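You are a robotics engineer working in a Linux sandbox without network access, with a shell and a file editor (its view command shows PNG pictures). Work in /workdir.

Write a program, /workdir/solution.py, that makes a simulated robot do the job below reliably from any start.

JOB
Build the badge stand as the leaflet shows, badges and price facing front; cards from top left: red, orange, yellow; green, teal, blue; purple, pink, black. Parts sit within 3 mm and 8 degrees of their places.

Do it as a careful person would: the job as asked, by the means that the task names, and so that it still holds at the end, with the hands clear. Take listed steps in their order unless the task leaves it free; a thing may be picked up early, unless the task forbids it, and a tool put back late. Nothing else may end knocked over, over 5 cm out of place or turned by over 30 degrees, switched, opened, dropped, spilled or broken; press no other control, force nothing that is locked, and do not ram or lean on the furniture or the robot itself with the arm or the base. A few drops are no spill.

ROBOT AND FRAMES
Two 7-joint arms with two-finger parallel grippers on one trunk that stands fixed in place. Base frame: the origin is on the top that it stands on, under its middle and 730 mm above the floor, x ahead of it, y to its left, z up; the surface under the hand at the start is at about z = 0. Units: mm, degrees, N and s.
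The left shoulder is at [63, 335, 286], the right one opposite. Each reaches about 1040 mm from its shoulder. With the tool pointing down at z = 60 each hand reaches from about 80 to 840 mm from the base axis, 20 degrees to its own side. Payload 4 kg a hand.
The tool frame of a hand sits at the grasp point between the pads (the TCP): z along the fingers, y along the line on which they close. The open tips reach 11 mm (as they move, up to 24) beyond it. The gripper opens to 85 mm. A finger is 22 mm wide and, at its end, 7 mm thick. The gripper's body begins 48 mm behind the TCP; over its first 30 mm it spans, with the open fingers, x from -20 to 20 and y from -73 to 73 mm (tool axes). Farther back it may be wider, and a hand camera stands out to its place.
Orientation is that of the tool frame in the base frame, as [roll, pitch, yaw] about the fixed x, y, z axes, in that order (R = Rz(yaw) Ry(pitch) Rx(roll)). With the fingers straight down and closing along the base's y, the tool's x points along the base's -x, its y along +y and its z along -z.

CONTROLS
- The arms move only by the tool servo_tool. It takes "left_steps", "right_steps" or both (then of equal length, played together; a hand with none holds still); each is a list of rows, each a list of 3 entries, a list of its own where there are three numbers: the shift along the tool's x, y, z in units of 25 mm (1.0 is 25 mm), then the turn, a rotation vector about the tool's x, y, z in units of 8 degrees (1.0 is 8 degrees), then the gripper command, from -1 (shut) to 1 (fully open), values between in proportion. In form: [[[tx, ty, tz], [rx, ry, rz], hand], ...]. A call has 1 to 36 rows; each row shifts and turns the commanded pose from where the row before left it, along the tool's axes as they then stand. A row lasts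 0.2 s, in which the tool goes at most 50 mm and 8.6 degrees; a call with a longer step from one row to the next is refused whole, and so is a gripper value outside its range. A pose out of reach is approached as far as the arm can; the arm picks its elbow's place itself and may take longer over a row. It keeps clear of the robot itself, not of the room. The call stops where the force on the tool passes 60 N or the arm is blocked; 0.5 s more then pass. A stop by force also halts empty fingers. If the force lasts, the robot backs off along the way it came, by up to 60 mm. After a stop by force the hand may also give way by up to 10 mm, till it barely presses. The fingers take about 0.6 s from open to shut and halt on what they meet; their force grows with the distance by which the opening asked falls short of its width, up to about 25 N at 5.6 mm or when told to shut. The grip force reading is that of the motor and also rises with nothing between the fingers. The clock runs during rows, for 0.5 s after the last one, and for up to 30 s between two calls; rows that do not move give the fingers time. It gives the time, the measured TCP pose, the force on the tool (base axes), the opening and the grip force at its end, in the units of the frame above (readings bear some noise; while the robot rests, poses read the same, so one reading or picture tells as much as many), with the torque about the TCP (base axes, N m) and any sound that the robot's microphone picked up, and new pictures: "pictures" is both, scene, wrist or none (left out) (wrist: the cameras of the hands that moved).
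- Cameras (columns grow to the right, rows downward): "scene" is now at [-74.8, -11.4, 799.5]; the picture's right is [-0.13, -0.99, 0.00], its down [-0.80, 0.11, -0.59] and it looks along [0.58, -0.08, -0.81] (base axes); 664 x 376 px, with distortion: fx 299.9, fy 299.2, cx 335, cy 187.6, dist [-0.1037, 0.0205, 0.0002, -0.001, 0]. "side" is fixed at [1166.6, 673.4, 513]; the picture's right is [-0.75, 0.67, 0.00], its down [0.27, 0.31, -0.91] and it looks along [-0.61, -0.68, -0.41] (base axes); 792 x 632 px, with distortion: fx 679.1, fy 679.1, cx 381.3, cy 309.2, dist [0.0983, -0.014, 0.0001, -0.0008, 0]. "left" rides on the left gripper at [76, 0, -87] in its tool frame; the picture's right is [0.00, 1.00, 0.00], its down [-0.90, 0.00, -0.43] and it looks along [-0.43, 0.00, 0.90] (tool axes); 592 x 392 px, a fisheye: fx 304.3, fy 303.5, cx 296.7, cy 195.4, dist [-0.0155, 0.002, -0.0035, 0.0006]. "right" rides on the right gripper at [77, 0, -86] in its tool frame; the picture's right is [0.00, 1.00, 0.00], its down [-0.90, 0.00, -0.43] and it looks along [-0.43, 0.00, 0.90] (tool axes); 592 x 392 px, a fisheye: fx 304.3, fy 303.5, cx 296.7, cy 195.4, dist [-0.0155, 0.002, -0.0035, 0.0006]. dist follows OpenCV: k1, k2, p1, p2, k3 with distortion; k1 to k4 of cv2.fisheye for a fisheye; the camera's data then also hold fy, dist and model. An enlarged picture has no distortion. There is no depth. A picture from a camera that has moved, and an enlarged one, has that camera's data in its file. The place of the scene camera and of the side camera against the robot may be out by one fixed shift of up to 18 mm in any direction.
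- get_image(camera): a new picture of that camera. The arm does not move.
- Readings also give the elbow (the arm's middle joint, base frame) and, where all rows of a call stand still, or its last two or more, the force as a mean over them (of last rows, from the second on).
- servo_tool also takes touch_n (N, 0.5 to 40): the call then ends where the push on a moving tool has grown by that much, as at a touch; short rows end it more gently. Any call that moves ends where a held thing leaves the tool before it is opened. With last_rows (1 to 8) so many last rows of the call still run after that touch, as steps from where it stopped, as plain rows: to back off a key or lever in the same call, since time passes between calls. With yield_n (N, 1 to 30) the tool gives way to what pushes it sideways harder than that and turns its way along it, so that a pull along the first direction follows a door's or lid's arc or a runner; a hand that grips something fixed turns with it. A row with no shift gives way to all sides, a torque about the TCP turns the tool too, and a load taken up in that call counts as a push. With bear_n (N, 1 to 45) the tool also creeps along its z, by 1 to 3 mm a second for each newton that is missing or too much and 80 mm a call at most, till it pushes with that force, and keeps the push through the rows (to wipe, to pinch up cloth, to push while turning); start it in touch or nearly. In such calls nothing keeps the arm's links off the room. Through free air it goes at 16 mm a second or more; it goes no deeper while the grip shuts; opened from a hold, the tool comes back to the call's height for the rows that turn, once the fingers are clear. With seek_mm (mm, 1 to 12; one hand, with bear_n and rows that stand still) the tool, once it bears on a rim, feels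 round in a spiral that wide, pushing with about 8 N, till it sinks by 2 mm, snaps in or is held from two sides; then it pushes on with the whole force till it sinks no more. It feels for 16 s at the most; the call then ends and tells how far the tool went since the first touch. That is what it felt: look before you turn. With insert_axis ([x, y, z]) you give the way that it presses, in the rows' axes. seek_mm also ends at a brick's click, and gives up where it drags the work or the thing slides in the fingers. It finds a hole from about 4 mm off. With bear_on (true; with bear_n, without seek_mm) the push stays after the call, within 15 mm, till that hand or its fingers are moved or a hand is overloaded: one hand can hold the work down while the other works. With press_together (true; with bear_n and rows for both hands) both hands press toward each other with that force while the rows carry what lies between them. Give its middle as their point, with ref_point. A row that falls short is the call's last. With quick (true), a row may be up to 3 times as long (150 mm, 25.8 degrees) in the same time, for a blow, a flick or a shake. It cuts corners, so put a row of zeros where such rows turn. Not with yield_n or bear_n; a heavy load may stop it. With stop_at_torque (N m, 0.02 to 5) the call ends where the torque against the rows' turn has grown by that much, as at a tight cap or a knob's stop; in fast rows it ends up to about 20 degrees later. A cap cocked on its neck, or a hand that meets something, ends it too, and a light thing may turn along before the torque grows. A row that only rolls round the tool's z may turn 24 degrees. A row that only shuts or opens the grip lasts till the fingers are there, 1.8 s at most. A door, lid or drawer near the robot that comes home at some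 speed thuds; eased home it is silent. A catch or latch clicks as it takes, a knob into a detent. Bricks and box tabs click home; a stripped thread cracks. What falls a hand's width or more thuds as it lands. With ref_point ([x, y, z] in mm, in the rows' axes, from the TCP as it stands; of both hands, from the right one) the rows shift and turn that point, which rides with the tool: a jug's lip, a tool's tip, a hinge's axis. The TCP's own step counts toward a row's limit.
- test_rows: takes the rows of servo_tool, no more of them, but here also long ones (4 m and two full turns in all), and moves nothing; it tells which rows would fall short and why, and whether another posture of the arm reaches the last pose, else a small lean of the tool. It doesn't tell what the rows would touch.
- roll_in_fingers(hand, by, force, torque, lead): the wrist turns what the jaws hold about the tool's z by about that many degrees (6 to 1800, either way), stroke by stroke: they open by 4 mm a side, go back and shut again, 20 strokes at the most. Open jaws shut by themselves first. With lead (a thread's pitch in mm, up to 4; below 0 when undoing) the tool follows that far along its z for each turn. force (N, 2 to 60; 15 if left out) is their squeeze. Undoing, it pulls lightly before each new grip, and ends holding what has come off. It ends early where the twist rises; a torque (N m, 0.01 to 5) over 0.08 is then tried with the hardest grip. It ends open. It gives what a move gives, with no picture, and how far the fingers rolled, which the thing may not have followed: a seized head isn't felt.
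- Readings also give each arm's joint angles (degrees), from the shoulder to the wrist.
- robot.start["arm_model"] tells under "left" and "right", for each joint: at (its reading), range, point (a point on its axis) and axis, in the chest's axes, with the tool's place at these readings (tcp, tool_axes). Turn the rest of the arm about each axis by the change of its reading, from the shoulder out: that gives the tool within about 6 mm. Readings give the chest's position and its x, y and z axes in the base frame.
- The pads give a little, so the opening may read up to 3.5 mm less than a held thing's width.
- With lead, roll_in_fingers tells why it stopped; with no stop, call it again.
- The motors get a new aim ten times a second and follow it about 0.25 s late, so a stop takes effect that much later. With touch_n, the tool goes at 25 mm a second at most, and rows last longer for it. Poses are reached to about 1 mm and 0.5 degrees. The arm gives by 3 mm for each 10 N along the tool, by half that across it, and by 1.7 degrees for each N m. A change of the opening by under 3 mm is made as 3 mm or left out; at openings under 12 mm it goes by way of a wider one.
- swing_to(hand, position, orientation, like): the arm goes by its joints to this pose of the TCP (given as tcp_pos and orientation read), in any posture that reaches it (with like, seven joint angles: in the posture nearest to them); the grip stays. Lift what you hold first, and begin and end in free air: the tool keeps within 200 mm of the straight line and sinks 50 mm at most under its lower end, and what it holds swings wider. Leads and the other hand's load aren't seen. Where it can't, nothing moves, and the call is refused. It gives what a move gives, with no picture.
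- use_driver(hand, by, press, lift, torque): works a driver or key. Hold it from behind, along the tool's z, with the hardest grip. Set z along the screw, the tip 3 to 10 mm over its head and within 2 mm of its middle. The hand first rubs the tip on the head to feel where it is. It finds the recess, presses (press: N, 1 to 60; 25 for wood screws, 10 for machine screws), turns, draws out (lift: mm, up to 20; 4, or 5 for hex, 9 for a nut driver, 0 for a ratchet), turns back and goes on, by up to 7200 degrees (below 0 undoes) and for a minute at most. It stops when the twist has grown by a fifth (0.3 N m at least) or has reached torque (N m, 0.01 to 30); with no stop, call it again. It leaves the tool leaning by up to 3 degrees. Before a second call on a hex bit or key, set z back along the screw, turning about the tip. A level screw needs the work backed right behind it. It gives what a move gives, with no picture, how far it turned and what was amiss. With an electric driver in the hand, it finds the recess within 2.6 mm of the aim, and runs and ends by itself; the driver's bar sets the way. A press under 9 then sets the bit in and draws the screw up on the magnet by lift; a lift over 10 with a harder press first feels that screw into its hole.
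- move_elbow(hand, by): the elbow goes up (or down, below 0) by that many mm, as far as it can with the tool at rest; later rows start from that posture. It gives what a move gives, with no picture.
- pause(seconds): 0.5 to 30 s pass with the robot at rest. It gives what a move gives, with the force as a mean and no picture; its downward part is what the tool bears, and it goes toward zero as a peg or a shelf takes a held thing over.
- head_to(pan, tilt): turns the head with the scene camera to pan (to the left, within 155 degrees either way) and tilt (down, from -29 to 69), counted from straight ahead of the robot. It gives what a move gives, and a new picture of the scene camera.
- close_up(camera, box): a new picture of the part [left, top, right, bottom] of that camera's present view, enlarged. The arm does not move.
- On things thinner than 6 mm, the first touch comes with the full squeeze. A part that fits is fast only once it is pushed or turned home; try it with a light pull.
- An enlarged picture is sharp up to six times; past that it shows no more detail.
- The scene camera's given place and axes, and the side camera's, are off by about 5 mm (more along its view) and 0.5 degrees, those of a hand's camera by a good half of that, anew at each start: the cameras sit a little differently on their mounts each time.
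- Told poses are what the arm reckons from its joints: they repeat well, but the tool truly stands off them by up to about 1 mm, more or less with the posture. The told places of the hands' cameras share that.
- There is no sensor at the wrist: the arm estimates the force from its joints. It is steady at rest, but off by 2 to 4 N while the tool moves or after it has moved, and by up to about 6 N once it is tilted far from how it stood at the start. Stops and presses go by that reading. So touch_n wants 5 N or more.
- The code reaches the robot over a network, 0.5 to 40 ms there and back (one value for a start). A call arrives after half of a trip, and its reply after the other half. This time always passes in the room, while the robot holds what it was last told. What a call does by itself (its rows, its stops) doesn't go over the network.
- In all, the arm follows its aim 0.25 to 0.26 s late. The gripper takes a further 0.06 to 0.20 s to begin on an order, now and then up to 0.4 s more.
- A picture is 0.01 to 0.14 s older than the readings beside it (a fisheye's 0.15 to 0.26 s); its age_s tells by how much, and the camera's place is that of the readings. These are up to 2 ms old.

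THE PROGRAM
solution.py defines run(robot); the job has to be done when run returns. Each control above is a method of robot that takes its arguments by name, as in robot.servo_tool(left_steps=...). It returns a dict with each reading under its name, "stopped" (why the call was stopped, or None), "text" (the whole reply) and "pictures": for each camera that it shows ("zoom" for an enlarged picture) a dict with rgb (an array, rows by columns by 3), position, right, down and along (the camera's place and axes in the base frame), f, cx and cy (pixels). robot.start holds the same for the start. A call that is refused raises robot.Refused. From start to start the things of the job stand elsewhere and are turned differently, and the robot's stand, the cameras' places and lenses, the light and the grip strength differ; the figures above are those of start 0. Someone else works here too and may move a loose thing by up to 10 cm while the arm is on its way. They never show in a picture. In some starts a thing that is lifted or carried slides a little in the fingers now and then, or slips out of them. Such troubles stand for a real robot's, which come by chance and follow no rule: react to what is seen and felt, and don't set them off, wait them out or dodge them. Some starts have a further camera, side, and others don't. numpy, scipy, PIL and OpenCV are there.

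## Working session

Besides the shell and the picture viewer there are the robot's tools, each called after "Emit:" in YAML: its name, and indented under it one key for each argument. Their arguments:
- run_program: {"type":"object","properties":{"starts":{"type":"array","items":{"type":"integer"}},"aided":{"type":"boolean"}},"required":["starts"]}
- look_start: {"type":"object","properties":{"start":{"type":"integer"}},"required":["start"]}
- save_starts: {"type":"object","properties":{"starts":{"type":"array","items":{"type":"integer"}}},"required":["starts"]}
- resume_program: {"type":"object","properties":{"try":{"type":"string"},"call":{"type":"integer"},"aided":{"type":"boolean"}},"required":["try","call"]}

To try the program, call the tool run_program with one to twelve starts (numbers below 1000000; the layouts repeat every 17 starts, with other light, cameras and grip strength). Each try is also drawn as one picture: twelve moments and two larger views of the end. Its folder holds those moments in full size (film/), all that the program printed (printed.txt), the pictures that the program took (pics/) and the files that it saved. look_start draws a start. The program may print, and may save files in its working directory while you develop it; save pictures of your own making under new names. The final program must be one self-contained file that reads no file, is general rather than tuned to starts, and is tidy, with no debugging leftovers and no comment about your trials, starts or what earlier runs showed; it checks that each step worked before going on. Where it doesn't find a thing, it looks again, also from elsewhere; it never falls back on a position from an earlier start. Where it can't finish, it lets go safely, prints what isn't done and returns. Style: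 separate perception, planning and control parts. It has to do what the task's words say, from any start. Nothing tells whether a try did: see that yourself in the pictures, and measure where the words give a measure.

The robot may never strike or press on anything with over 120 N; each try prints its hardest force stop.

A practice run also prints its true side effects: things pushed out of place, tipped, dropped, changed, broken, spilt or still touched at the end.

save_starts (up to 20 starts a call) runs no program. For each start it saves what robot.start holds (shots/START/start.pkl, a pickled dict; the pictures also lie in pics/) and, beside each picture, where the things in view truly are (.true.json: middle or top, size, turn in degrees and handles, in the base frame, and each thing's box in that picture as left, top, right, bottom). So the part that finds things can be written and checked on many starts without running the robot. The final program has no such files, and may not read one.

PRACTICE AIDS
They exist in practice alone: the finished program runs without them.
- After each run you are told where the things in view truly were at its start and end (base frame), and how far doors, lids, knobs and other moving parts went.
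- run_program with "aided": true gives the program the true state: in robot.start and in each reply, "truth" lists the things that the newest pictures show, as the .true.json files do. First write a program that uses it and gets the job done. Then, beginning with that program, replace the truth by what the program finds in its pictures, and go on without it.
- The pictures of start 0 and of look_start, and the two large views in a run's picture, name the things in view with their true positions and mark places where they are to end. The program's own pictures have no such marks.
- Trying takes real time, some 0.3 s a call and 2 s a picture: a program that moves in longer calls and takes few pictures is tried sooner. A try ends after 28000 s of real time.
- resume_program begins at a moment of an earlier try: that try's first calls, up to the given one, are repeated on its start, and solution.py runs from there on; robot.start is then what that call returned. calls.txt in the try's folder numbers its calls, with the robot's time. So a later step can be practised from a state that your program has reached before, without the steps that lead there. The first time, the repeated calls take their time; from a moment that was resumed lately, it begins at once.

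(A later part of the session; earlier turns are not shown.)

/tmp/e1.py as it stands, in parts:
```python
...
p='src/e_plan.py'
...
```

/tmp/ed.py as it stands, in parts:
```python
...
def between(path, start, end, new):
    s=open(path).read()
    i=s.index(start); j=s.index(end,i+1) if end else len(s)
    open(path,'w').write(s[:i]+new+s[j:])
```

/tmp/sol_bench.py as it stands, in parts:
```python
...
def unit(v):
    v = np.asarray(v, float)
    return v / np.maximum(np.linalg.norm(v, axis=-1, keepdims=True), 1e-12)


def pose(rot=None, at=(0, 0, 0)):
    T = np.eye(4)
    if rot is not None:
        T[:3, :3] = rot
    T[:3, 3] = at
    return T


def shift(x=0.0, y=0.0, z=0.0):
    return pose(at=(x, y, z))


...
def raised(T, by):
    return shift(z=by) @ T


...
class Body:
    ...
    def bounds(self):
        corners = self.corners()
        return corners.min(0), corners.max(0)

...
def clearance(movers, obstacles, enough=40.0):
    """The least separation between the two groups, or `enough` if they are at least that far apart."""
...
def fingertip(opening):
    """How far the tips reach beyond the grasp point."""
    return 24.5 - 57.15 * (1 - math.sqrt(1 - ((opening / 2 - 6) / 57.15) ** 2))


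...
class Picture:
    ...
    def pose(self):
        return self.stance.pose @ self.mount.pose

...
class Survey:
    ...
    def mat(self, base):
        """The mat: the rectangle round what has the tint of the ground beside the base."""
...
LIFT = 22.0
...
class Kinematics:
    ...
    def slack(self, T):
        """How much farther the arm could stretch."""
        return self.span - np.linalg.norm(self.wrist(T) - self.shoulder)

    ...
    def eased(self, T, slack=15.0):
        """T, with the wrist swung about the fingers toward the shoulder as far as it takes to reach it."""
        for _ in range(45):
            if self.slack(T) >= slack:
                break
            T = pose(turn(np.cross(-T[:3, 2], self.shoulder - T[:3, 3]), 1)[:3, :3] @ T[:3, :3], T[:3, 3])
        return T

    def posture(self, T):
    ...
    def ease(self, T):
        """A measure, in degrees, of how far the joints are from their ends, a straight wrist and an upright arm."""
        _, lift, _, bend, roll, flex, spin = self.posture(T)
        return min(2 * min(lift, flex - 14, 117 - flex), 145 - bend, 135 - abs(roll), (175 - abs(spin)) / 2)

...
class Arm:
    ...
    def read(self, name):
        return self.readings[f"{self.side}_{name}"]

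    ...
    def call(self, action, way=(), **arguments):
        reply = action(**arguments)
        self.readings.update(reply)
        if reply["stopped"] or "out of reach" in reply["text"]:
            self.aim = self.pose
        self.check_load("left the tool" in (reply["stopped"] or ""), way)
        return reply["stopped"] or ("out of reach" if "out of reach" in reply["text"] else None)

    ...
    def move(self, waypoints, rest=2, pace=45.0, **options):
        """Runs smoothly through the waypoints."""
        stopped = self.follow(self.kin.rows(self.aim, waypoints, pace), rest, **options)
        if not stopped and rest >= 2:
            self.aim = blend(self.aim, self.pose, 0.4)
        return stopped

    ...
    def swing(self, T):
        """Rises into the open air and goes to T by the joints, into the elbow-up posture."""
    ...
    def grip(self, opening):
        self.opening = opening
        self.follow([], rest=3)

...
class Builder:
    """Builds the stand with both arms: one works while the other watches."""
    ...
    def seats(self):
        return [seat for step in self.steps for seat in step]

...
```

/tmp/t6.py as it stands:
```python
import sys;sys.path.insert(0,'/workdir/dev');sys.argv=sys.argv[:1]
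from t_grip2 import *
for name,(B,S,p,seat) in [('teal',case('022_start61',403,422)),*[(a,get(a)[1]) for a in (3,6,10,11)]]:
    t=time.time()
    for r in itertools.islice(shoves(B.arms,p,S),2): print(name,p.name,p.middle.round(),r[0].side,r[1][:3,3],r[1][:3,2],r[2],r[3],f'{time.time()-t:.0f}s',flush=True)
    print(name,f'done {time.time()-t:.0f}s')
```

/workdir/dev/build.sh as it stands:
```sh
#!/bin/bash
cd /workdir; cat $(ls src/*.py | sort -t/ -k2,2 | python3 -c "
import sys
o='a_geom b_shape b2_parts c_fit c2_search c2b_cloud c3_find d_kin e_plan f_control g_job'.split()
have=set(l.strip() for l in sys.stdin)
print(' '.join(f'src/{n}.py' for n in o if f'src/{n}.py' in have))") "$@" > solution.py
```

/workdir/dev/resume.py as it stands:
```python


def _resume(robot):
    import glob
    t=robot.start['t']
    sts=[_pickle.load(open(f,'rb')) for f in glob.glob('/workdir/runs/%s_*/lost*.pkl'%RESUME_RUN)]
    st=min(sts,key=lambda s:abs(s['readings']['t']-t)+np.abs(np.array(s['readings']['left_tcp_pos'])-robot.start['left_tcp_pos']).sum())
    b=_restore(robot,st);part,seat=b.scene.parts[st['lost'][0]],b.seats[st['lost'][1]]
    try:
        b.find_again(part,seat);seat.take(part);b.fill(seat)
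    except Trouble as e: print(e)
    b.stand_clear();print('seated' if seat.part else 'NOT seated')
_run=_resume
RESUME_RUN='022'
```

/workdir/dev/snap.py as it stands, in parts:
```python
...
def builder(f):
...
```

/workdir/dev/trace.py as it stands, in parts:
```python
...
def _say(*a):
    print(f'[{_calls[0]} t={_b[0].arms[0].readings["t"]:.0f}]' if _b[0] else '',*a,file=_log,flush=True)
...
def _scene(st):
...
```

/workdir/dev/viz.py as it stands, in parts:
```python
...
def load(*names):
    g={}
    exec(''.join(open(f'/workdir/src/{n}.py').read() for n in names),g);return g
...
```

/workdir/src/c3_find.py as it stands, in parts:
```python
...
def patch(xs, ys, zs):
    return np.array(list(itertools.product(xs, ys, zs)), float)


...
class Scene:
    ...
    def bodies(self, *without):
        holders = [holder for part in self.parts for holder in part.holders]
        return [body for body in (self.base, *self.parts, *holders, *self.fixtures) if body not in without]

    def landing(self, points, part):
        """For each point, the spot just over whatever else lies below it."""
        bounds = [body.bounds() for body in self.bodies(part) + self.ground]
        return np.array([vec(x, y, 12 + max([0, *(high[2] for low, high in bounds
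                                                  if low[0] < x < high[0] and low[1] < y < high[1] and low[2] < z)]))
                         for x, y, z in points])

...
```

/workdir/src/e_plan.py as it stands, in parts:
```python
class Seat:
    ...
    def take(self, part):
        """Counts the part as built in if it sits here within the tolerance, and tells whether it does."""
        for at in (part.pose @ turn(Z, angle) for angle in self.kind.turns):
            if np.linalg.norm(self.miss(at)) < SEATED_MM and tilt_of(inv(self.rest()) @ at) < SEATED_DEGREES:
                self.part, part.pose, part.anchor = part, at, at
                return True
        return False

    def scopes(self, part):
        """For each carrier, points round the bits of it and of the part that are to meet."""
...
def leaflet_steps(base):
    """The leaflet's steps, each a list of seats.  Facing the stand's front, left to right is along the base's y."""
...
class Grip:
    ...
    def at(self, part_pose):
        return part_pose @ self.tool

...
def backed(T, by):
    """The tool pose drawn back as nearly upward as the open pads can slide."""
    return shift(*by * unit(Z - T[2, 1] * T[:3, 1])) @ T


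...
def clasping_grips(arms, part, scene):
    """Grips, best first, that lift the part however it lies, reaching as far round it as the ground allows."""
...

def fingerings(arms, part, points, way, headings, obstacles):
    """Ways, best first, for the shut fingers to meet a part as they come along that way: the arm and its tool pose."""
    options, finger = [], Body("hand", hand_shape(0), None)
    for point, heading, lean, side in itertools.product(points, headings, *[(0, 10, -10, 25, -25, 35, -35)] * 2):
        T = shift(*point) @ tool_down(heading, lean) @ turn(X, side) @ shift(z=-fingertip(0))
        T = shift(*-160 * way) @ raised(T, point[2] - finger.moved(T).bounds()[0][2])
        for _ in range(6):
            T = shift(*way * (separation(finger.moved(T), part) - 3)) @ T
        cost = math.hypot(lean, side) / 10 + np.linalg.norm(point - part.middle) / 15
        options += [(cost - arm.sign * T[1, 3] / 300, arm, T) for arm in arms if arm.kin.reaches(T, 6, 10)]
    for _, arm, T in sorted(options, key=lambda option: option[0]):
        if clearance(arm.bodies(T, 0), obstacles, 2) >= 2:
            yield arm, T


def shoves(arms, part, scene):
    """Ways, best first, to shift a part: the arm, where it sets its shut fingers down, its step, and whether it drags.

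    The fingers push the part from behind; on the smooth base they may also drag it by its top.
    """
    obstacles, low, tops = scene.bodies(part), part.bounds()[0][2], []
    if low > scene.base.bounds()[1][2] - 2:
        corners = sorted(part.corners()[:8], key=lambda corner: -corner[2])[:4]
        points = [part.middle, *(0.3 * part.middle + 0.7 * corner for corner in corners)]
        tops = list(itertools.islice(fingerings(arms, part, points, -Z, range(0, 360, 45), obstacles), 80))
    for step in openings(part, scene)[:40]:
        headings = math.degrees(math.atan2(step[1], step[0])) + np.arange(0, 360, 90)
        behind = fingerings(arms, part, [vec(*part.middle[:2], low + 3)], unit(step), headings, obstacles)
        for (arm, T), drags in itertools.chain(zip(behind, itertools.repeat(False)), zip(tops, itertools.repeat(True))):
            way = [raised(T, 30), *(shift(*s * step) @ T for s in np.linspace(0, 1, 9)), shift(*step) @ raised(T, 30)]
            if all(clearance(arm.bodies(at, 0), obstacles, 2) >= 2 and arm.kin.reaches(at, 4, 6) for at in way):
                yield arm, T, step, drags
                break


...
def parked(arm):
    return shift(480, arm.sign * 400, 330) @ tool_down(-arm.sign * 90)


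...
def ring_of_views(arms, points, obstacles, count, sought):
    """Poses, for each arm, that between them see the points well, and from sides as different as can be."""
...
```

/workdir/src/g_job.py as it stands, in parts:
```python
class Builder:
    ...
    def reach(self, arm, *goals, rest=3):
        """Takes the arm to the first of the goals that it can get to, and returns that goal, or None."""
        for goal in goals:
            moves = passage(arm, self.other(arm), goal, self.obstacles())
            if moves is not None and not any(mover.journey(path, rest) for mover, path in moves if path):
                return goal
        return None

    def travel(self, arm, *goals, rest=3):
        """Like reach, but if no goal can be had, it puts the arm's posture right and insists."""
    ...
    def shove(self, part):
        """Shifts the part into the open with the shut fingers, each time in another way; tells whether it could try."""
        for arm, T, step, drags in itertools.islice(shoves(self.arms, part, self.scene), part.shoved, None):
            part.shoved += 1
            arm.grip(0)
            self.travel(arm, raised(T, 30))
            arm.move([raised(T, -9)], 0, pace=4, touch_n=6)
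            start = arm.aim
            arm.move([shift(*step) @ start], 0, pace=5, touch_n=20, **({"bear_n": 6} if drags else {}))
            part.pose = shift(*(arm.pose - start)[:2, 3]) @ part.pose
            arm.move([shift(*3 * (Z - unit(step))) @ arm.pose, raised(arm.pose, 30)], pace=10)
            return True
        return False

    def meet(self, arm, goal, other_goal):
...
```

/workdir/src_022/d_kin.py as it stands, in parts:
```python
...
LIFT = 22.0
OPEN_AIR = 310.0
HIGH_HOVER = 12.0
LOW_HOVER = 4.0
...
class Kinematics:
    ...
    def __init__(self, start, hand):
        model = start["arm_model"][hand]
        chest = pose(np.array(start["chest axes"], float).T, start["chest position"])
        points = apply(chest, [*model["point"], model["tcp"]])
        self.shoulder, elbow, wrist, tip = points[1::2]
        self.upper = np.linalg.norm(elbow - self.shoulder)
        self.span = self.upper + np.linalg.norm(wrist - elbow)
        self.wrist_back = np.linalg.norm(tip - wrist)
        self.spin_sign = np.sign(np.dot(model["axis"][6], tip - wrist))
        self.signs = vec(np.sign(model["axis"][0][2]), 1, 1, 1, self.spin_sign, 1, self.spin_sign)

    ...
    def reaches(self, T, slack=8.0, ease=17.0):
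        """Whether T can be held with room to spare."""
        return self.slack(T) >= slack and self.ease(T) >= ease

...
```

```bash
cd /workdir; python3 - <<'E'
import sys
sys.path.insert(0,'/workdir/dev');from ed import *
sub('src/e_plan.py','''        if clearance(arm.bodies(T, 0), obstacles, 2) >= 2:
            yield arm, T
''','''        if slides_along(arm, [T @ shift(z=-by) for by in (0, 12, 30, 60, STAND_OFF)], [*obstacles, part]):
            yield arm, T
''',1)
sub('src/e_plan.py','''def fingerings(''','''def slides_along(arm, poses, obstacles):
    """Whether the shut hand can take all these poses without touching anything."""
    return all(arm.kin.reaches(T, 4, 6) and clearance(arm.bodies(T, 0), obstacles, 2) >= 2 for T in poses)


def fingerings(''',1)
sub('src/e_plan.py','''            way = [raised(T, 30), *(shift(*s * step) @ T for s in np.linspace(0, 1, 9)), shift(*step) @ raised(T, 30)]
            if all(clearance(arm.bodies(at, 0), obstacles, 2) >= 2 and arm.kin.reaches(at, 4, 6) for at in way):
''','''            way = [shift(*s * step) @ T for s in np.linspace(0, 1, 9)]
            if slides_along(arm, way + [way[-1] @ shift(z=-by) for by in (30, 60, STAND_OFF)], obstacles):
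''',1)
sub('src/d_kin.py','''OPEN_AIR = 310.0
''','''STAND_OFF = 90.0
OPEN_AIR = 310.0
''',1)
between('src/g_job.py','''            arm.grip(0)
            self.travel(arm, raised(T, 30))''','''            return True
        return False

    def meet(''','''            arm.grip(0)
            if self.reach(arm, T @ shift(z=-STAND_OFF)) is None:
                continue
            arm.move([T, raised(T, -9)], 0, pace=4, touch_n=6)
            start = arm.aim
            arm.move([shift(*step) @ start], 0, pace=5, touch_n=20, **({"bear_n": 6} if drags else {}))
            part.pose = shift(*(arm.pose - start)[:2, 3]) @ part.pose
            free = shift(*3 * (Z - unit(step))) @ arm.pose
            arm.move([free, free @ shift(z=-STAND_OFF)], pace=10)
''')
E
sed -n '/def shove/,/def meet/p' src/g_job.py; dev/build.sh dev/trace.py; python3 /tmp/t6.py | sed 's/np.float64//g; s/np.True_/T/g; s/np.False_/F/g'; dev/build.sh dev/trace.py dev/resume.py
```

```text
    def shove(self, part):
        """Shifts the part into the open with the shut fingers, each time in another way; tells whether it could try."""
        for arm, T, step, drags in itertools.islice(shoves(self.arms, part, self.scene), part.shoved, None):
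            part.shoved += 1
            arm.grip(0)
            if self.reach(arm, T @ shift(z=-STAND_OFF)) is None:
                continue
            arm.move([T, raised(T, -9)], 0, pace=4, touch_n=6)
            start = arm.aim
            arm.move([shift(*step) @ start], 0, pace=5, touch_n=20, **({"bear_n": 6} if drags else {}))
            part.pose = shift(*(arm.pose - start)[:2, 3]) @ part.pose
            free = shift(*3 * (Z - unit(step))) @ arm.pose
            arm.move([free, free @ shift(z=-STAND_OFF)], pace=10)
            return True
        return False

    def meet(self, arm, goal, other_goal):
teal teal card [524.  11.  30.] right [492.88 -12.25  60.27] [ 0.42  0.   -0.91] [-40.   0.   0.] True 11s
teal teal card [524.  11.  30.] right [492.88 -12.25  60.27] [ 0.42  0.   -0.91] [-38.64 -10.35   0.  ] True 12s
teal done 12s
3 dowel [528. 176.  16.] left [595.19 175.78  36.8 ] [ 0.  0. -1.] [-40.   0.   0.] False 2s
3 dowel [528. 176.  16.] left [462.07 179.98  38.34] [-0.   -0.17 -0.98] [40.  0.  0.] False 4s
3 done 4s
6 price slate [629.  30.  31.] left [639.42  58.97  61.27] [-0.   -0.17 -0.98] [75.  0.  0.] True 10s
6 price slate [629.  30.  31.] left [639.42  54.77  60.49] [ 0.  0. -1.] [72.44 19.41  0.  ] True 11s
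6 done 11s
10 red card [580. 173.  24.] left [630.23 159.75  36.55] [ 0.  0. -1.] [-38.64  10.35   0.  ] False 5s
10 red card [580. 173.  24.] right [527.17 163.57  38.85] [ 0.21 -0.12 -0.97] [38.64 10.35  0.  ] False 19s
10 done 19s
11 cheek [795. 130.   1.] left [840.91 103.33  14.91] [ 0.37 -0.21 -0.91] [-64.95  37.5    0.  ] False 4s
11 done 14s
```

Emit:
resume_program:
  try: "022_start61"
  call: 403
  aided: true

```text
start 61: the program ran to its end; ended at 2140 s after 430 calls; force stops 0; side effects: none; picture: runs/024_start61/film.png
truly, at the start (base frame, mm): stepped cheek middle [725.0, -45.0, 57.0], turned 90.0 degrees; stepped cheek middle [725.0, 125.0, 57.0], turned 90.0 degrees; plain rail middle [575.0, -157.0, 20.0], turned 180.0 degrees; plain rail middle [575.0, -267.0, 20.0], turned 180.0 degrees; drilled rail middle [575.0, -212.0, 20.0], turned 180.0 degrees; dowel post middle [725.0, 255.0, 61.0], turned 90.0 degrees; dowel post middle [725.0, 325.0, 61.0], turned 90.0 degrees; header sign middle [575.0, -322.0, 30.0], turned 180.0 degrees; price slate middle [660.0, 320.0, 25.0], turned 90.0 degrees; red badge card middle [563.0, 220.0, 44.0], turned 90.0 degrees; orange badge card middle [663.0, 220.0, 44.0], turned 90.0 degrees; yellow badge card middle [463.0, 320.0, 44.0], turned 90.0 degrees; green badge card middle [613.0, 220.0, 44.0], turned 90.0 degrees; teal badge card middle [513.0, 220.0, 44.0], turned 90.0 degrees; blue badge card middle [513.0, 320.0, 44.0], turned 90.0 degrees; purple badge card middle [463.0, 220.0, 44.0], turned 90.0 degrees
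truly, at the end (base frame, mm): stepped cheek middle [560.0, -83.0, 66.0], turned -180.0 degrees; stepped cheek middle [559.0, 113.0, 66.0], turned -180.0 degrees; plain rail middle [605.0, 15.0, 53.0], turned -90.0 degrees; plain rail middle [559.0, 14.0, 83.0], turned -90.0 degrees; drilled rail middle [513.0, 15.0, 113.0], turned 90.0 degrees; dowel post middle [725.0, 255.0, 61.0], turned 90.0 degrees; dowel post middle [725.0, 325.0, 61.0], turned 90.0 degrees; header sign middle [575.0, -322.0, 30.0], turned 180.0 degrees; price slate middle [660.0, 320.0, 25.0], turned 90.0 degrees; red badge card middle [519.0, -47.0, 148.0], turned 90.0 degrees; orange badge card middle [519.0, 15.0, 148.0], turned 90.0 degrees; yellow badge card middle [518.0, 77.0, 148.0], turned 90.0 degrees; green badge card middle [565.0, -48.0, 118.0], turned 90.0 degrees; teal badge card middle [480.0, 388.0, 11.0], turned 164.0 degrees; blue badge card middle [514.0, 320.0, 44.0], turned 90.0 degrees; purple badge card middle [464.0, 220.0, 44.0], turned 90.0 degrees
the teal card is in the fingers' way; looking for it
the teal card is in the fingers' way; looking for it
the teal card is in the fingers' way; looking for it
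the teal card is in the fingers' way; looking for it
the teal card is in the fingers' way; looking for it
the teal card is in the fingers' way; looking for it
the teal card is in the fingers' way; looking for it
the teal card is in the fingers' way; looking for it
NOT seated
```

```bash
cd /workdir; grep -v -E "plausible|wayup|fit[0-9]|ELBOW" runs/024_start61/trace.txt | cut -c1-230 | head -90
```

```text
[403 t=859]  LOOKING for teal card [511.01  53.22 281.69] lost403
[404 t=868]   NOREACH left 1
[405 t=870]   NOREACH left 1
[407 t=876]   SWING left [-10.  16.  -0.  84.   0.  80. -81.] [-10.  15.   0.  84.   0.  80. -80.]
[408 t=879]   text: heard: thud
[418 t=896]   call left stop: out of reach pos [526.6  60.3 330.6] F [-1.3  1.4  1. ] w 85.1
[428 t=953]   call left stop: out of reach pos [479.6 399.8 330.6] F [-0.8 -0.6  0.3] w 85.1
[437 t=976]   call right stop: out of reach pos [ 480.1 -400.2  330. ] F [0.5 1.6 0.2] w 85.1
[444 t=1000]   call left stop: out of reach pos [480.3 400.6 329.1] F [ 0.3  0.3 -0.6] w 85.1
[459 t=1031]   call right stop: out of reach pos [ 480.4 -400.2  329.1] F [ 1.1  0.5 -0.1] w 85.1
[478 t=1104]   call right stop: out of reach pos [ 478.5 -399.8  329.6] F [0.1 0.5 0.7] w 85.1
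[487 t=1155]   NOREACH left 1
[487 t=1155]   NOREACH left 1
[487 t=1155]  FOUND teal card [479.57 387.84  13.05] x [-0.95  0.27 -0.13] z [ 0.3   0.86 -0.41] TRUE teal badge card [480.0, 388.0, 11.0] yaw 164.0 tilt 114 z [-10.0, 32.0]
[487 t=1155] SEAT teal card
[487 t=1155]  RESCUE
[487 t=1155]  pick left [469.16 357.66  27.39] tool [ 0.   14.1  31.22] lean 12 w 56 open 71.0
[487 t=1155]   NOREACH right 7
[487 t=1155]   NOREACH left 1
[487 t=1155]   NOREACH right 1
[489 t=1173]   SWING right [ -9.  16.   1.  84.  -0.  80. -80.] [ -9.  16.   0.  84.   0.  80. -81.]
[496 t=1190]   call left stop: stopped in row 5 (left hand): the force on the tool changed  pos [475.5 391.5  53.2] F [-0.8  0.2  1.5] w 71.1
[498 t=1193] TROUBLE in pick Mislaid the teal card is in the fingers' way
[498 t=1193] TROUBLE in rescue Mislaid the teal card is in the fingers' way
[498 t=1193]  LOOKING for teal card [469.33 357.98  28.  ] lost498
[516 t=1252]   call right stop: out of reach pos [413.5 350.5 157.5] F [1.3 0.4 0.2] w 85.1
[527 t=1280]   call left stop: out of reach pos [488.3 406.7 170.2] F [-0.5  0.7  0.5] w 85.1
[529 t=1290]   call right stop: out of reach pos [ 482.8 -400.6  331.5] F [-0.1  0.9  0.2] w 85.1
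[532 t=1300]  FOUND teal card [479.52 388.07  13.07] x [-0.96  0.27 -0.13] z [ 0.3   0.86 -0.41] TRUE teal badge card [480.0, 388.0, 11.0] yaw 164.0 tilt 114 z [-10.0, 32.0]
[532 t=1300]  RESCUE
[532 t=1300]  pick left [469.16 357.93  27.55] tool [ 0.   11.68 31.87] lean 12 w 56 open 71.0
[533 t=1308]   call right stop: out of reach pos [416.2 351.9 153.6] F [ 1.1 -0.7  0.9] w 85.1
[541 t=1327]   call left stop: stopped in row 4 (left hand): the force on the tool changed  pos [476.2 391.2  52.5] F [-0.8 -0.1  1.1] w 71.1
[543 t=1330] TROUBLE in pick Mislaid the teal card is in the fingers' way
[543 t=1330] TROUBLE in rescue Mislaid the teal card is in the fingers' way
[543 t=1330]  LOOKING for teal card [469.41 357.61  27.69] lost543
[546 t=1336]   call left stop: out of reach pos [407.1 426.7 122.8] F [ 22.9 -14.2  -4.1] w 84.0
[558 t=1362]   call left stop: out of reach pos [478.7 408.9 174.2] F [-0.6  0.6  1.4] w 85.1
[560 t=1369]   call right stop: out of reach pos [ 477.  -400.3  329.2] F [0.5 1.5 0.1] w 85.1
[575 t=1416]  FOUND teal card [479.43 387.91  13.03] x [-0.96  0.27 -0.13] z [ 0.3   0.86 -0.41] TRUE teal badge card [480.0, 388.0, 11.0] yaw 164.0 tilt 114 z [-10.0, 32.0]
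[575 t=1416]  RESCUE
[575 t=1416]  pick left [469.07 357.77  27.5 ] tool [ 0.   14.1  31.22] lean 12 w 56 open 71.0
[576 t=1422]   call right stop: out of reach pos [ 479.1 -399.9  329.5] F [ 1.2  1.2 -0.3] w 85.1
[578 t=1429]   call left stop: out of reach pos [488.9 407.1 170.9] F [-1.9  1.7  1.8] w 85.1
[585 t=1444]   call left stop: stopped in row 6 (left hand): the force on the tool changed  pos [477.3 391.3  48.4] F [-1.1 -2.1  1.5] w 71.1
[587 t=1447] TROUBLE in pick Mislaid the teal card is in the fingers' way
[587 t=1447] TROUBLE in rescue Mislaid the teal card is in the fingers' way
[587 t=1447]  LOOKING for teal card [469.43 358.    27.98] lost587
[616 t=1528]  FOUND teal card [479.45 387.88  12.95] x [-0.96  0.27 -0.13] z [ 0.3   0.86 -0.41] TRUE teal badge card [480.0, 388.0, 11.0] yaw 164.0 tilt 114 z [-10.0, 32.0]
[616 t=1528]  RESCUE
[616 t=1528]  pick left [469.08 357.74  27.42] tool [ 0.   14.1  31.22] lean 12 w 56 open 71.0
[618 t=1539]   call left stop: out of reach pos [488.7 407.1 171.6] F [0.6 0.2 1.5] w 85.1
[625 t=1554]   call left stop: stopped in row 5 (left hand): the force on the tool changed  pos [476.7 390.5  50.4] F [ 0.7 -0.6  0.3] w 71.1
[627 t=1557] TROUBLE in pick Mislaid the teal card is in the fingers' way
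[627 t=1557] TROUBLE in rescue Mislaid the teal card is in the fingers' way
[627 t=1557]  LOOKING for teal card [469.41 357.95  28.03] lost627
[630 t=1563]   call left stop: out of reach pos [407.  426.8 122.2] F [ 26.9 -16.6  -3.4] w 84.0
[656 t=1642]   call left stop: out of reach pos [479.3 313.9 153.2] F [-1.   0.9  0.1] w 85.1
[658 t=1645]  FOUND teal card [479.36 387.79  12.83] x [-0.95  0.27 -0.13] z [ 0.3   0.86 -0.41] TRUE teal badge card [480.0, 388.0, 11.0] yaw 164.0 tilt 114 z [-10.0, 32.0]
[658 t=1645]  RESCUE
[658 t=1645]  pick left [468.97 357.65  27.28] tool [ 0.   14.1  31.22] lean 12 w 56 open 71.0
[660 t=1658]   call left stop: out of reach pos [489.9 406.9 173.3] F [-0.1  1.2  1.3] w 85.1
[667 t=1672]   call left stop: stopped in row 5 (left hand): the force on the tool changed  pos [475.9 391.5  52.2] F [ 0.2 -1.1  0.8] w 71.1
[669 t=1676] TROUBLE in pick Mislaid the teal card is in the fingers' way
[669 t=1676] TROUBLE in rescue Mislaid the teal card is in the fingers' way
[669 t=1676]  LOOKING for teal card [469.56 358.01  27.92] lost669
[698 t=1762]  FOUND teal card [479.39 387.82  12.91] x [-0.96  0.27 -0.13] z [ 0.3   0.86 -0.41] TRUE teal badge card [480.0, 388.0, 11.0] yaw 164.0 tilt 114 z [-10.0, 32.0]
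[698 t=1762]  RESCUE
[698 t=1762]  pick left [469.01 357.67  27.35] tool [ 0.   14.1  31.22] lean 12 w 56 open 71.0
[700 t=1773]   call left stop: out of reach pos [489.1 406.9 171.6] F [-0.1  1.3  1.1] w 85.1
[707 t=1788]   call left stop: stopped in row 4 (left hand): the force on the tool changed  pos [475.5 390.9  53.5] F [-1.1 -0.5  1.4] w 71.1
[709 t=1791] TROUBLE in pick Mislaid the teal card is in the fingers' way
[709 t=1791] TROUBLE in rescue Mislaid the teal card is in the fingers' way
[709 t=1791]  LOOKING for teal card [469.19 357.72  27.89] lost709
[712 t=1796]   call left stop: out of reach pos [406.9 426.7 122.8] F [ 25.4 -17.8  -3.8] w 84.0
[724 t=1822]   call left stop: out of reach pos [477.8 409.  174.6] F [1.1 0.2 2. ] w 85.1
[739 t=1874]   call left stop: out of reach pos [488.2 406.9 170.1] F [-0.1  0.6  2.3] w 85.1
[743 t=1892]  FOUND teal card [479.6  388.21  13.19] x [-0.96  0.27 -0.13] z [ 0.3   0.86 -0.41] TRUE teal badge card [480.0, 388.0, 11.0] yaw 164.0 tilt 114 z [-10.0, 32.0]
[743 t=1892]  RESCUE
[743 t=1892]  pick left [469.24 358.08  27.66] tool [ 0.   11.68 31.87] lean 12 w 56 open 71.0
[746 t=1911]   call left stop: out of reach pos [480.1 399.6 330.4] F [-0.6  1.   1.5] w 85.1
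[752 t=1918]   call left stop: stopped in row 5 (left hand): the force on the tool changed  pos [476.1 389.9  50.2] F [-1.5  0.1  2.1] w 71.1
[754 t=1922] TROUBLE in pick Mislaid the teal card is in the fingers' way
[754 t=1922] TROUBLE in rescue Mislaid the teal card is in the fingers' way
[754 t=1922]  LOOKING for teal card [469.18 357.89  27.89] lost754
[757 t=1928]   call left stop: out of reach pos [407.7 427.1 122.8] F [ 27.2 -17.3  -4.1] w 84.0
[769 t=1955]   call left stop: out of reach pos [477.6 409.4 174.3] F [-0.3  1.   1.4] w 85.1
[774 t=1982]   call right stop: out of reach pos [415.7 349.4 156. ] F [2.9 0.6 0.6] w 85.1
[786 t=2010]  FOUND teal card [479.47 388.02  13.04] x [-0.96  0.27 -0.13] z [ 0.3   0.86 -0.41] TRUE teal badge card [480.0, 388.0, 11.0] yaw 164.0 tilt 114 z [-10.0, 32.0]
[786 t=2010]  RESCUE
```

View /workdir/runs/024_start61/film.png

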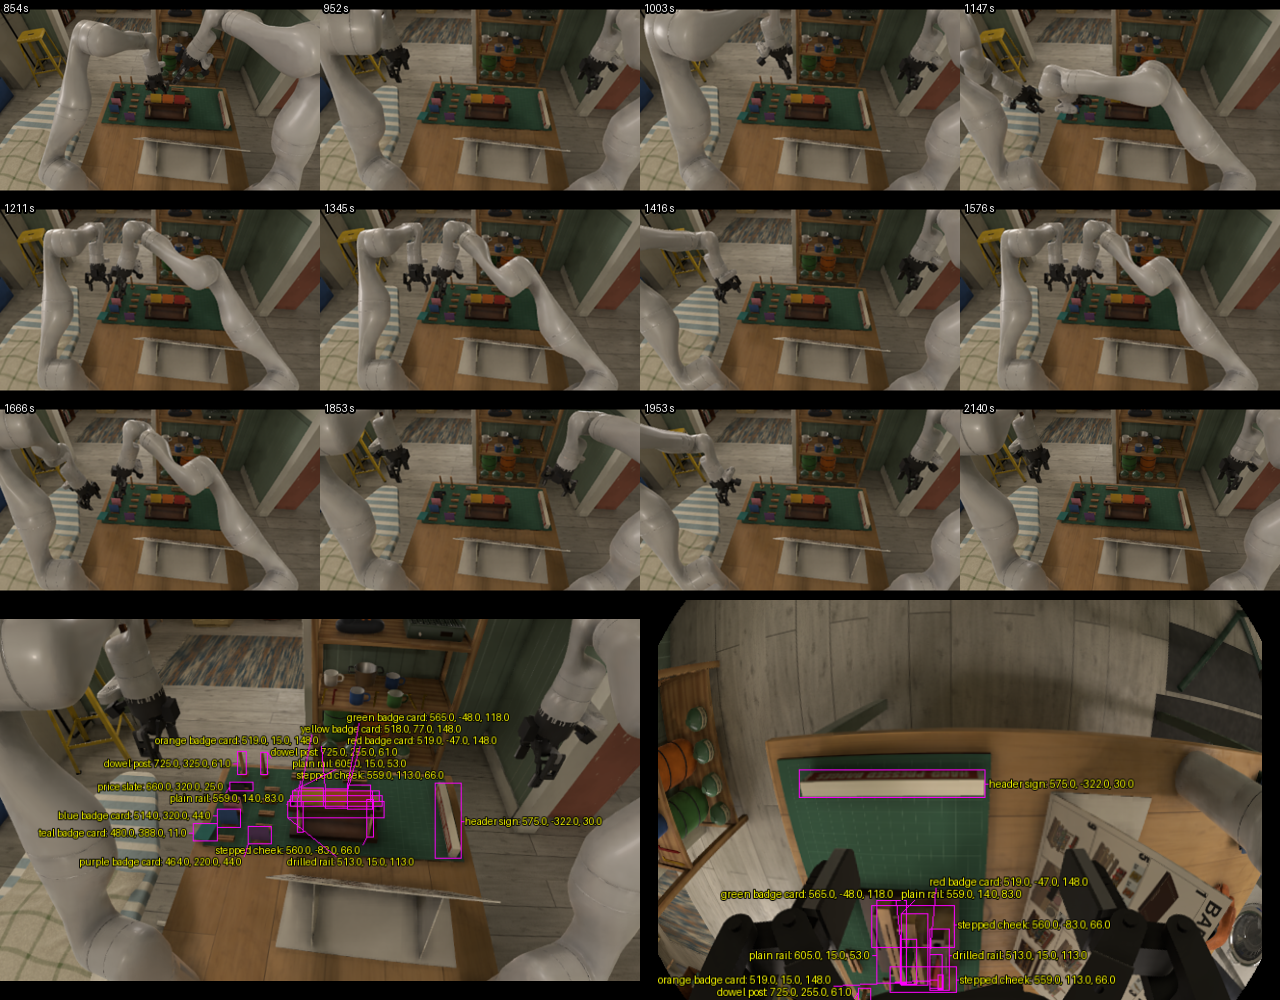

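```bash
cd /workdir/runs/024_start61; ls | head -50; sed -n '1,5p' calls.txt | cut -c1-300; grep -n -E "^ ?(9[0-6]|14[1-4]) " calls.txt | cut -c1-400; grep -n "fit[0-9]" trace.txt | head -5 | cut -c1-250
```

```text
calls.txt
f001.jpg
f001.pkl
f002.jpg
f002.pkl
f003.jpg
f003.pkl
f004.jpg
f004.pkl
f005.jpg
f005.pkl
f006.jpg
f006.pkl
f007.jpg
f007.pkl
f008.jpg
f008.pkl
film
film.png
lost403.pkl
lost498.pkl
lost543.pkl
lost587.pkl
lost627.pkl
lost669.pkl
lost709.pkl
lost754.pkl
lost798.pkl
pics
printed.txt
rec425.pkl
rec462.pkl
rec481.pkl
rec515.pkl
rec563.pkl
rec604.pkl
rec645.pkl
rec686.pkl
rec728.pkl
rec773.pkl
rec816.pkl
seat09.pkl
solution.py
trace.txt
way441.pkl
way487.pkl
way532.pkl
way575.pkl
way616.pkl
way658.pkl
1 0.8 s servo_tool
2 12.1 s swing_to
3 12.8 s servo_tool
4 24.5 s swing_to
5 26.7 s servo_tool
90:90 223.7 s servo_tool
91:91 224.6 s servo_tool
92:92 225.9 s servo_tool
93:93 228.3 s servo_tool
94:94 228.3 s close_up
95:95 228.3 s close_up
96:96 234.8 s servo_tool
141:141 339.3 s close_up
142:142 348.7 s servo_tool
143:143 349.8 s servo_tool
144:144 351.0 s move_elbow
38:[494 t=1188]   fit1 teal c s=0.85/92 x=0.87 z=0.83 m=42 d=[-0.15  0.69  0.07  0.11  0.14 -0.11] st=[-0.54 -0.37 -0.6 ]
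57:[539 t=1325]   fit2 teal c s=0.85/93 x=0.87 z=0.84 m=43 d=[-0.34 -0.01 -0.27 -0.07  0.04 -0.13] st=[-0.58 -0.85 -0.53]
78:[583 t=1441]   fit3 teal c s=0.85/92 x=0.87 z=0.83 m=42 d=[-0.34  0.53  0.1  -0.06  0.06 -0.08] st=[-0.78 -0.53 -0.56]
91:[623 t=1551]   fit4 teal c s=0.84/92 x=0.86 z=0.82 m=42 d=[-0.34  0.64  0.03 -0.08  0.08 -0.09] st=[-0.74 -0.33 -0.65]
108:[665 t=1670]   fit5 teal c s=0.84/92 x=0.86 z=0.83 m=42 d=[-0.55  0.74  0.21 -0.02  0.08 -0.09] st=[-0.83 -0.46 -0.74]
```

View /workdir/runs/024_start61/f001.jpg

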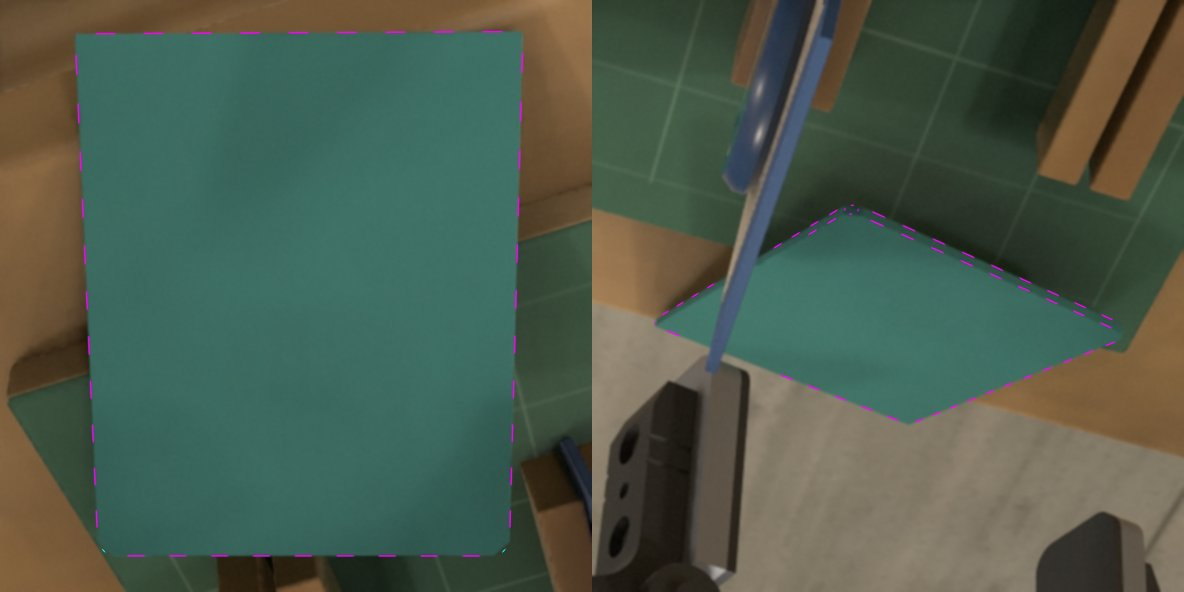

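```bash
cd /workdir; cat > /tmp/t7.py <<'E'
import sys;sys.path.insert(0,'/workdir/dev');sys.argv=sys.argv[:1]
from t_grip2 import *
B,st=builder('024_start61/lost543');S=B.scene;p=S.parts[st['lost'][0]];seat=B.seats[st['lost'][1]]
print(p.pose.round(2),p.bounds(),S.mat.bounds())
pts=S.landing(p.middle+patch((-50,0,50),(-50,0,50),[0]),p)
for arm,poses in ring_of_views(B.arms,pts,S.bodies(),7,p).items():
    for T in poses: print(arm.side,T[:3,3].round(),T[:3,2].round(2),T[:3,0].round(2),arm.kin.posture(T).round(),round(arm.kin.ease(T)),round(arm.kin.slack(T)))
print(st['start']['arm_model']['left']['range'])
for g in itertools.islice(clasping_grips(B.arms,p,S),10):
    T=g.at(p.pose);print(g.arm.side,g.width,g.opening,T[:3,3].round(),T[:3,2].round(2),T[:3,1].round(2),clearance(g.arm.bodies(T,g.opening),S.bodies(p)+S.ground))
E
python3 /tmp/t7.py
```

```text
[[ -0.96  -0.     0.3  469.41]
 [  0.27   0.43   0.86 357.61]
 [ -0.13   0.9   -0.41  27.69]
 [  0.     0.     0.     1.  ]] (array([442.65, 349.85,  -5.47]), array([516.82, 425.69,  31.97])) (array([ 438., -354.,    0.]), array([762., 382.,   9.]))
left [396. 436. 122.] [ 0.11 -0.07 -0.99] [-0.86  0.5  -0.13] [ -24.   19.    0.  125.  -11.   32. -117.] 20 382
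left [480. 464. 157.] [-0.   -0.46 -0.89] [ 0.    0.89 -0.46] [-34.  37.   0.  91. -24.  70. -44.] 54 214
left [556. 388. 157.] [-0.46  0.   -0.89] [ 0.89 -0.   -0.46] [-5. 54.  0. 55.  3. 98.  5.] 37 82
left [518. 322. 157.] [-0.23  0.4  -0.89] [ 0.44 -0.77 -0.46] [14. 41.  0. 82. 20. 78. 38.] 63 176
left [532. 357. 146.] [ 0.14 -0.08 -0.99] [ 0.85 -0.49  0.17] [ -7.  27.   0. 105.  -9.  41.  44.] 40 277
left [480. 407. 175.] [-0.   -0.13 -0.99] [-0.   -0.99  0.13] [-16.  25.   0. 101.  -9.  56. 111.] 32 261
right [414. 350. 157.] [ 0.4   0.23 -0.89] [-0.77 -0.44 -0.46] [ 70.  57.   0.  49.  21.  54. 131.] 22 64
[[-175.0, 175.0], [-126.0, 126.0], [-175.0, 175.0], [2.0, 145.0], [-175.0, 175.0], [-117.0, 117.0], [-175.0, 175.0]]
left 56 71.0 [479. 390.  25.] [ 0.08 -0.19 -0.98] [ 0.96 -0.27  0.13] 1.9043489535129297
left 56 71.0 [476. 382.  32.] [ 0.08 -0.19 -0.98] [ 0.96 -0.27  0.13] 2.9163125699965775
left 56 71.0 [482. 399.  23.] [ 0.08 -0.19 -0.98] [ 0.96 -0.27  0.13] 0.2243153041753274
left 56 71.0 [480. 394.  26.] [ 0.   -0.43 -0.9 ] [ 0.96 -0.27  0.13] 1.7562547586662767
left 56 71.0 [486. 409.  12.] [ 0.08 -0.19 -0.98] [ 0.96 -0.27  0.13] -11.493681519151458
left 56 67.0 [472. 371.  37.] [ 0.08 -0.19 -0.98] [ 0.96 -0.27  0.13] 1.4699079241262716
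left 56 71.0 [477. 385.  31.] [ 0.   -0.43 -0.9 ] [ 0.96 -0.27  0.13] 4.563053295027089
left 56 71.0 [479. 390.  25.] [ 0.08 -0.19 -0.98] [-0.96  0.27 -0.13] 1.9043489535129297
left 56 71.0 [483. 403.  22.] [ 0.   -0.43 -0.9 ] [ 0.96 -0.27  0.13] -2.3683822443092275
left 56 71.0 [476. 382.  32.] [ 0.08 -0.19 -0.98] [-0.96  0.27 -0.13] 2.9163125699965775
```

```bash
cd /workdir; ls runs/024_start61/film; ls runs/024_start61/pics | head -20; ls runs/024_start61/pics | wc -l; sed -n '543,550p' runs/024_start61/calls.txt
```

```text
00_854s.png
01_952s.png
02_1003s.png
03_1147s.png
04_1211s.png
05_1345s.png
06_1416s.png
07_1576s.png
08_1666s.png
09_1853s.png
10_1953s.png
11_2140s.png
456_zoom.json
456_zoom.png
458_zoom.json
458_zoom.png
460_zoom.json
460_zoom.png
462_zoom.json
462_zoom.png
464_zoom.json
464_zoom.png
471_zoom.json
471_zoom.png
473_zoom.json
473_zoom.png
479_zoom.json
479_zoom.png
481_zoom.json
481_zoom.png
483_zoom.json
483_zoom.png
282
543 1330.1 s servo_tool
544 1334.3 s servo_tool
545 1334.4 s close_up
546 1335.7 s move_elbow
547 1339.0 s servo_tool
548 1339.0 s close_up
549 1345.4 s servo_tool
550 1345.4 s close_up
```

Emit:
look_start:
  start: 61

```text
t: 0.0
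left_tcp_pos: [367.4, 276.0, 357.0]
left_orientation: [-179.9, 0.0, -180.0]
left_ft_force: [0.0, 0.0, 0.0]
left_torque: [0.0, 0.0, 0.01]
left_gripper_width: 85.1
left_finger_force: 0.0
left_joint angles: [118.1, -33.0, 68.7, 98.8, 30.5, 93.9, 129.2]
left_elbow: [173.9, 522.9, 642.0]
right_tcp_pos: [447.0, -107.0, 311.8]
right_orientation: [180.0, 0.1, 180.0]
right_ft_force: [0.0, 0.0, 0.0]
right_torque: [0.0, 0.0, 0.0]
right_gripper_width: 85.1
right_finger_force: 0.1
right_joint angles: [8.2, 22.4, -32.4, 81.3, 12.0, 79.6, 139.3]
right_elbow: [215.8, -314.0, 676.2]
chest position: [0.0, -0.0, 285.9]
chest axes: [[1.0, -0.0002, 0.0], [0.0002, 1.0, 0.0], [0.0, 0.0, 1.0]]
head pan, tilt: [3.6, 48.7]
pictures: runs/025_start61/pics/000_scene.png, runs/025_start61/pics/000_right.png, runs/025_start61/pics/000_left.png, runs/025_start61/pics/000_side.png
```

View /workdir/runs/025_start61/pics/000_side.png

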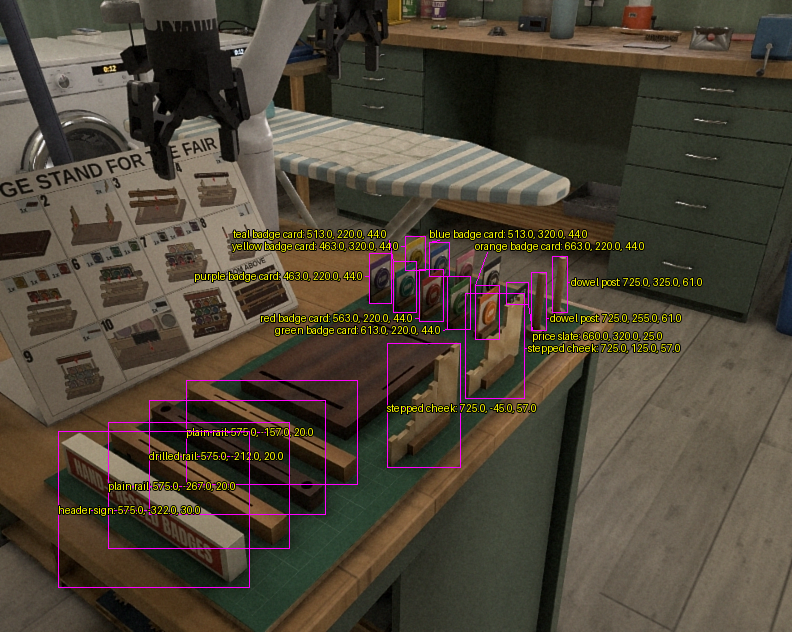

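View /workdir/runs/024_start61/film/05_1345s.png

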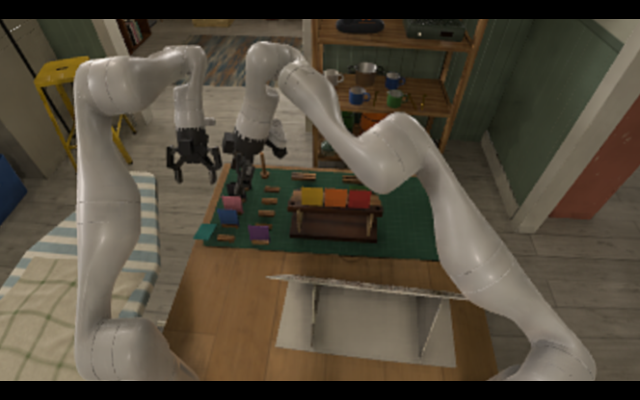

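```bash
cd /workdir; cat > dev/x_near.py <<'E'


def _exp(robot):
    st=_pickle.load(open('/workdir/runs/024_start61/lost543.pkl','rb'))
    b=Builder(robot);b.scene=_scene(st['scene']);b.steps=leaflet_steps(b.scene.base);S=b.scene
    L,R=b.arms
    for a in b.arms: a.swing(parked(a))
    def st_(tag): _say(tag,L.pose[:3,3],'F',np.array(L.read('ft_force')),'J',np.array(L.read('joint angles')),'E',np.array(L.read('elbow')))
    p=S.parts[st['lost'][0]]
    g=next(clasping_grips(b.arms,p,S));at=g.at(p.pose);clear=p.bounds()[1][2]-at[2,3]+fingertip(g.width)+10
    L.opening=g.opening;hover=L.kin.eased(backed(at,clear+40))
    for rep in range(2):
        b.travel(L,hover);st_('hover')
        L.move([backed(at,clear)],3,pace=5,touch_n=8);st_('clear')
        L.move([backed(at,clear)],0,pace=15);st_('clear2')
        r=L.move([backed(at,min(clear,LIFT)),at],1,pace=5,touch_n=8);st_(f'down {r}')
        L.move([hover],pace=10)
    L.move([backed(at,clear)],3,pace=5)
    for h in np.arange(clear,3,-4):
        L.move([backed(at,h)],0,pace=5);st_(f'h{h:.0f}')
        if np.linalg.norm(L.read('ft_force'))>12: break
    L.move([hover],pace=10);L.opening=85
    pts=S.landing(p.middle+patch((-50,0,50),(-50,0,50),[0]),p)
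    V=ring_of_views(b.arms,pts,S.bodies(),7,p)[L]
    b.reach(L,V[0]);st_('view');robot.get_image(camera='scene');robot.get_image(camera='side')
    L.call(robot.move_elbow,hand='left',by=300);st_('elbow');_say(L.readings['text'][:900])
    robot.get_image(camera='scene');robot.get_image(camera='side')
    L.call(robot.pause,seconds=2);st_('pause')
    b.reach(L,V[1]);st_('view2')
_run=_exp
E
dev/build.sh dev/trace.py dev/x_near.py
```

```text
(no output)
```

Emit:
run_program:
  starts: [61]

```text
start 61: the program ran to its end; ended at 66 s after 33 calls; force stops 0; side effects: none; picture: runs/026_start61/film.png
truly, at the start (base frame, mm): stepped cheek middle [725.0, -45.0, 57.0], turned 90.0 degrees; stepped cheek middle [725.0, 125.0, 57.0], turned 90.0 degrees; plain rail middle [575.0, -157.0, 20.0], turned 180.0 degrees; plain rail middle [575.0, -267.0, 20.0], turned 180.0 degrees; drilled rail middle [575.0, -212.0, 20.0], turned 180.0 degrees; dowel post middle [725.0, 255.0, 61.0], turned 90.0 degrees; dowel post middle [725.0, 325.0, 61.0], turned 90.0 degrees; header sign middle [575.0, -322.0, 30.0], turned 180.0 degrees; price slate middle [660.0, 320.0, 25.0], turned 90.0 degrees; red badge card middle [563.0, 220.0, 44.0], turned 90.0 degrees; orange badge card middle [663.0, 220.0, 44.0], turned 90.0 degrees; yellow badge card middle [463.0, 320.0, 44.0], turned 90.0 degrees; green badge card middle [613.0, 220.0, 44.0], turned 90.0 degrees; teal badge card middle [513.0, 220.0, 44.0], turned 90.0 degrees; blue badge card middle [513.0, 320.0, 44.0], turned 90.0 degrees; purple badge card middle [463.0, 220.0, 44.0], turned 90.0 degrees
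truly, at the end (base frame, mm): stepped cheek middle [725.0, -45.0, 57.0], turned 90.0 degrees; stepped cheek middle [725.0, 125.0, 57.0], turned 90.0 degrees; plain rail middle [575.0, -157.0, 20.0], turned 180.0 degrees; plain rail middle [575.0, -267.0, 20.0], turned 180.0 degrees; drilled rail middle [575.0, -212.0, 20.0], turned 180.0 degrees; dowel post middle [725.0, 255.0, 61.0], turned 90.0 degrees; dowel post middle [725.0, 325.0, 61.0], turned 90.0 degrees; header sign middle [575.0, -322.0, 30.0], turned 180.0 degrees; price slate middle [660.0, 320.0, 25.0], turned 90.0 degrees; red badge card middle [563.0, 220.0, 44.0], turned 90.0 degrees; orange badge card middle [663.0, 220.0, 44.0], turned 90.0 degrees; yellow badge card middle [463.0, 320.0, 44.0], turned 90.0 degrees; green badge card middle [613.0, 220.0, 44.0], turned 90.0 degrees; teal badge card middle [513.0, 220.0, 44.0], turned 90.0 degrees; blue badge card middle [513.0, 320.0, 44.0], turned 90.0 degrees; purple badge card middle [463.0, 220.0, 44.0], turned 90.0 degrees
```

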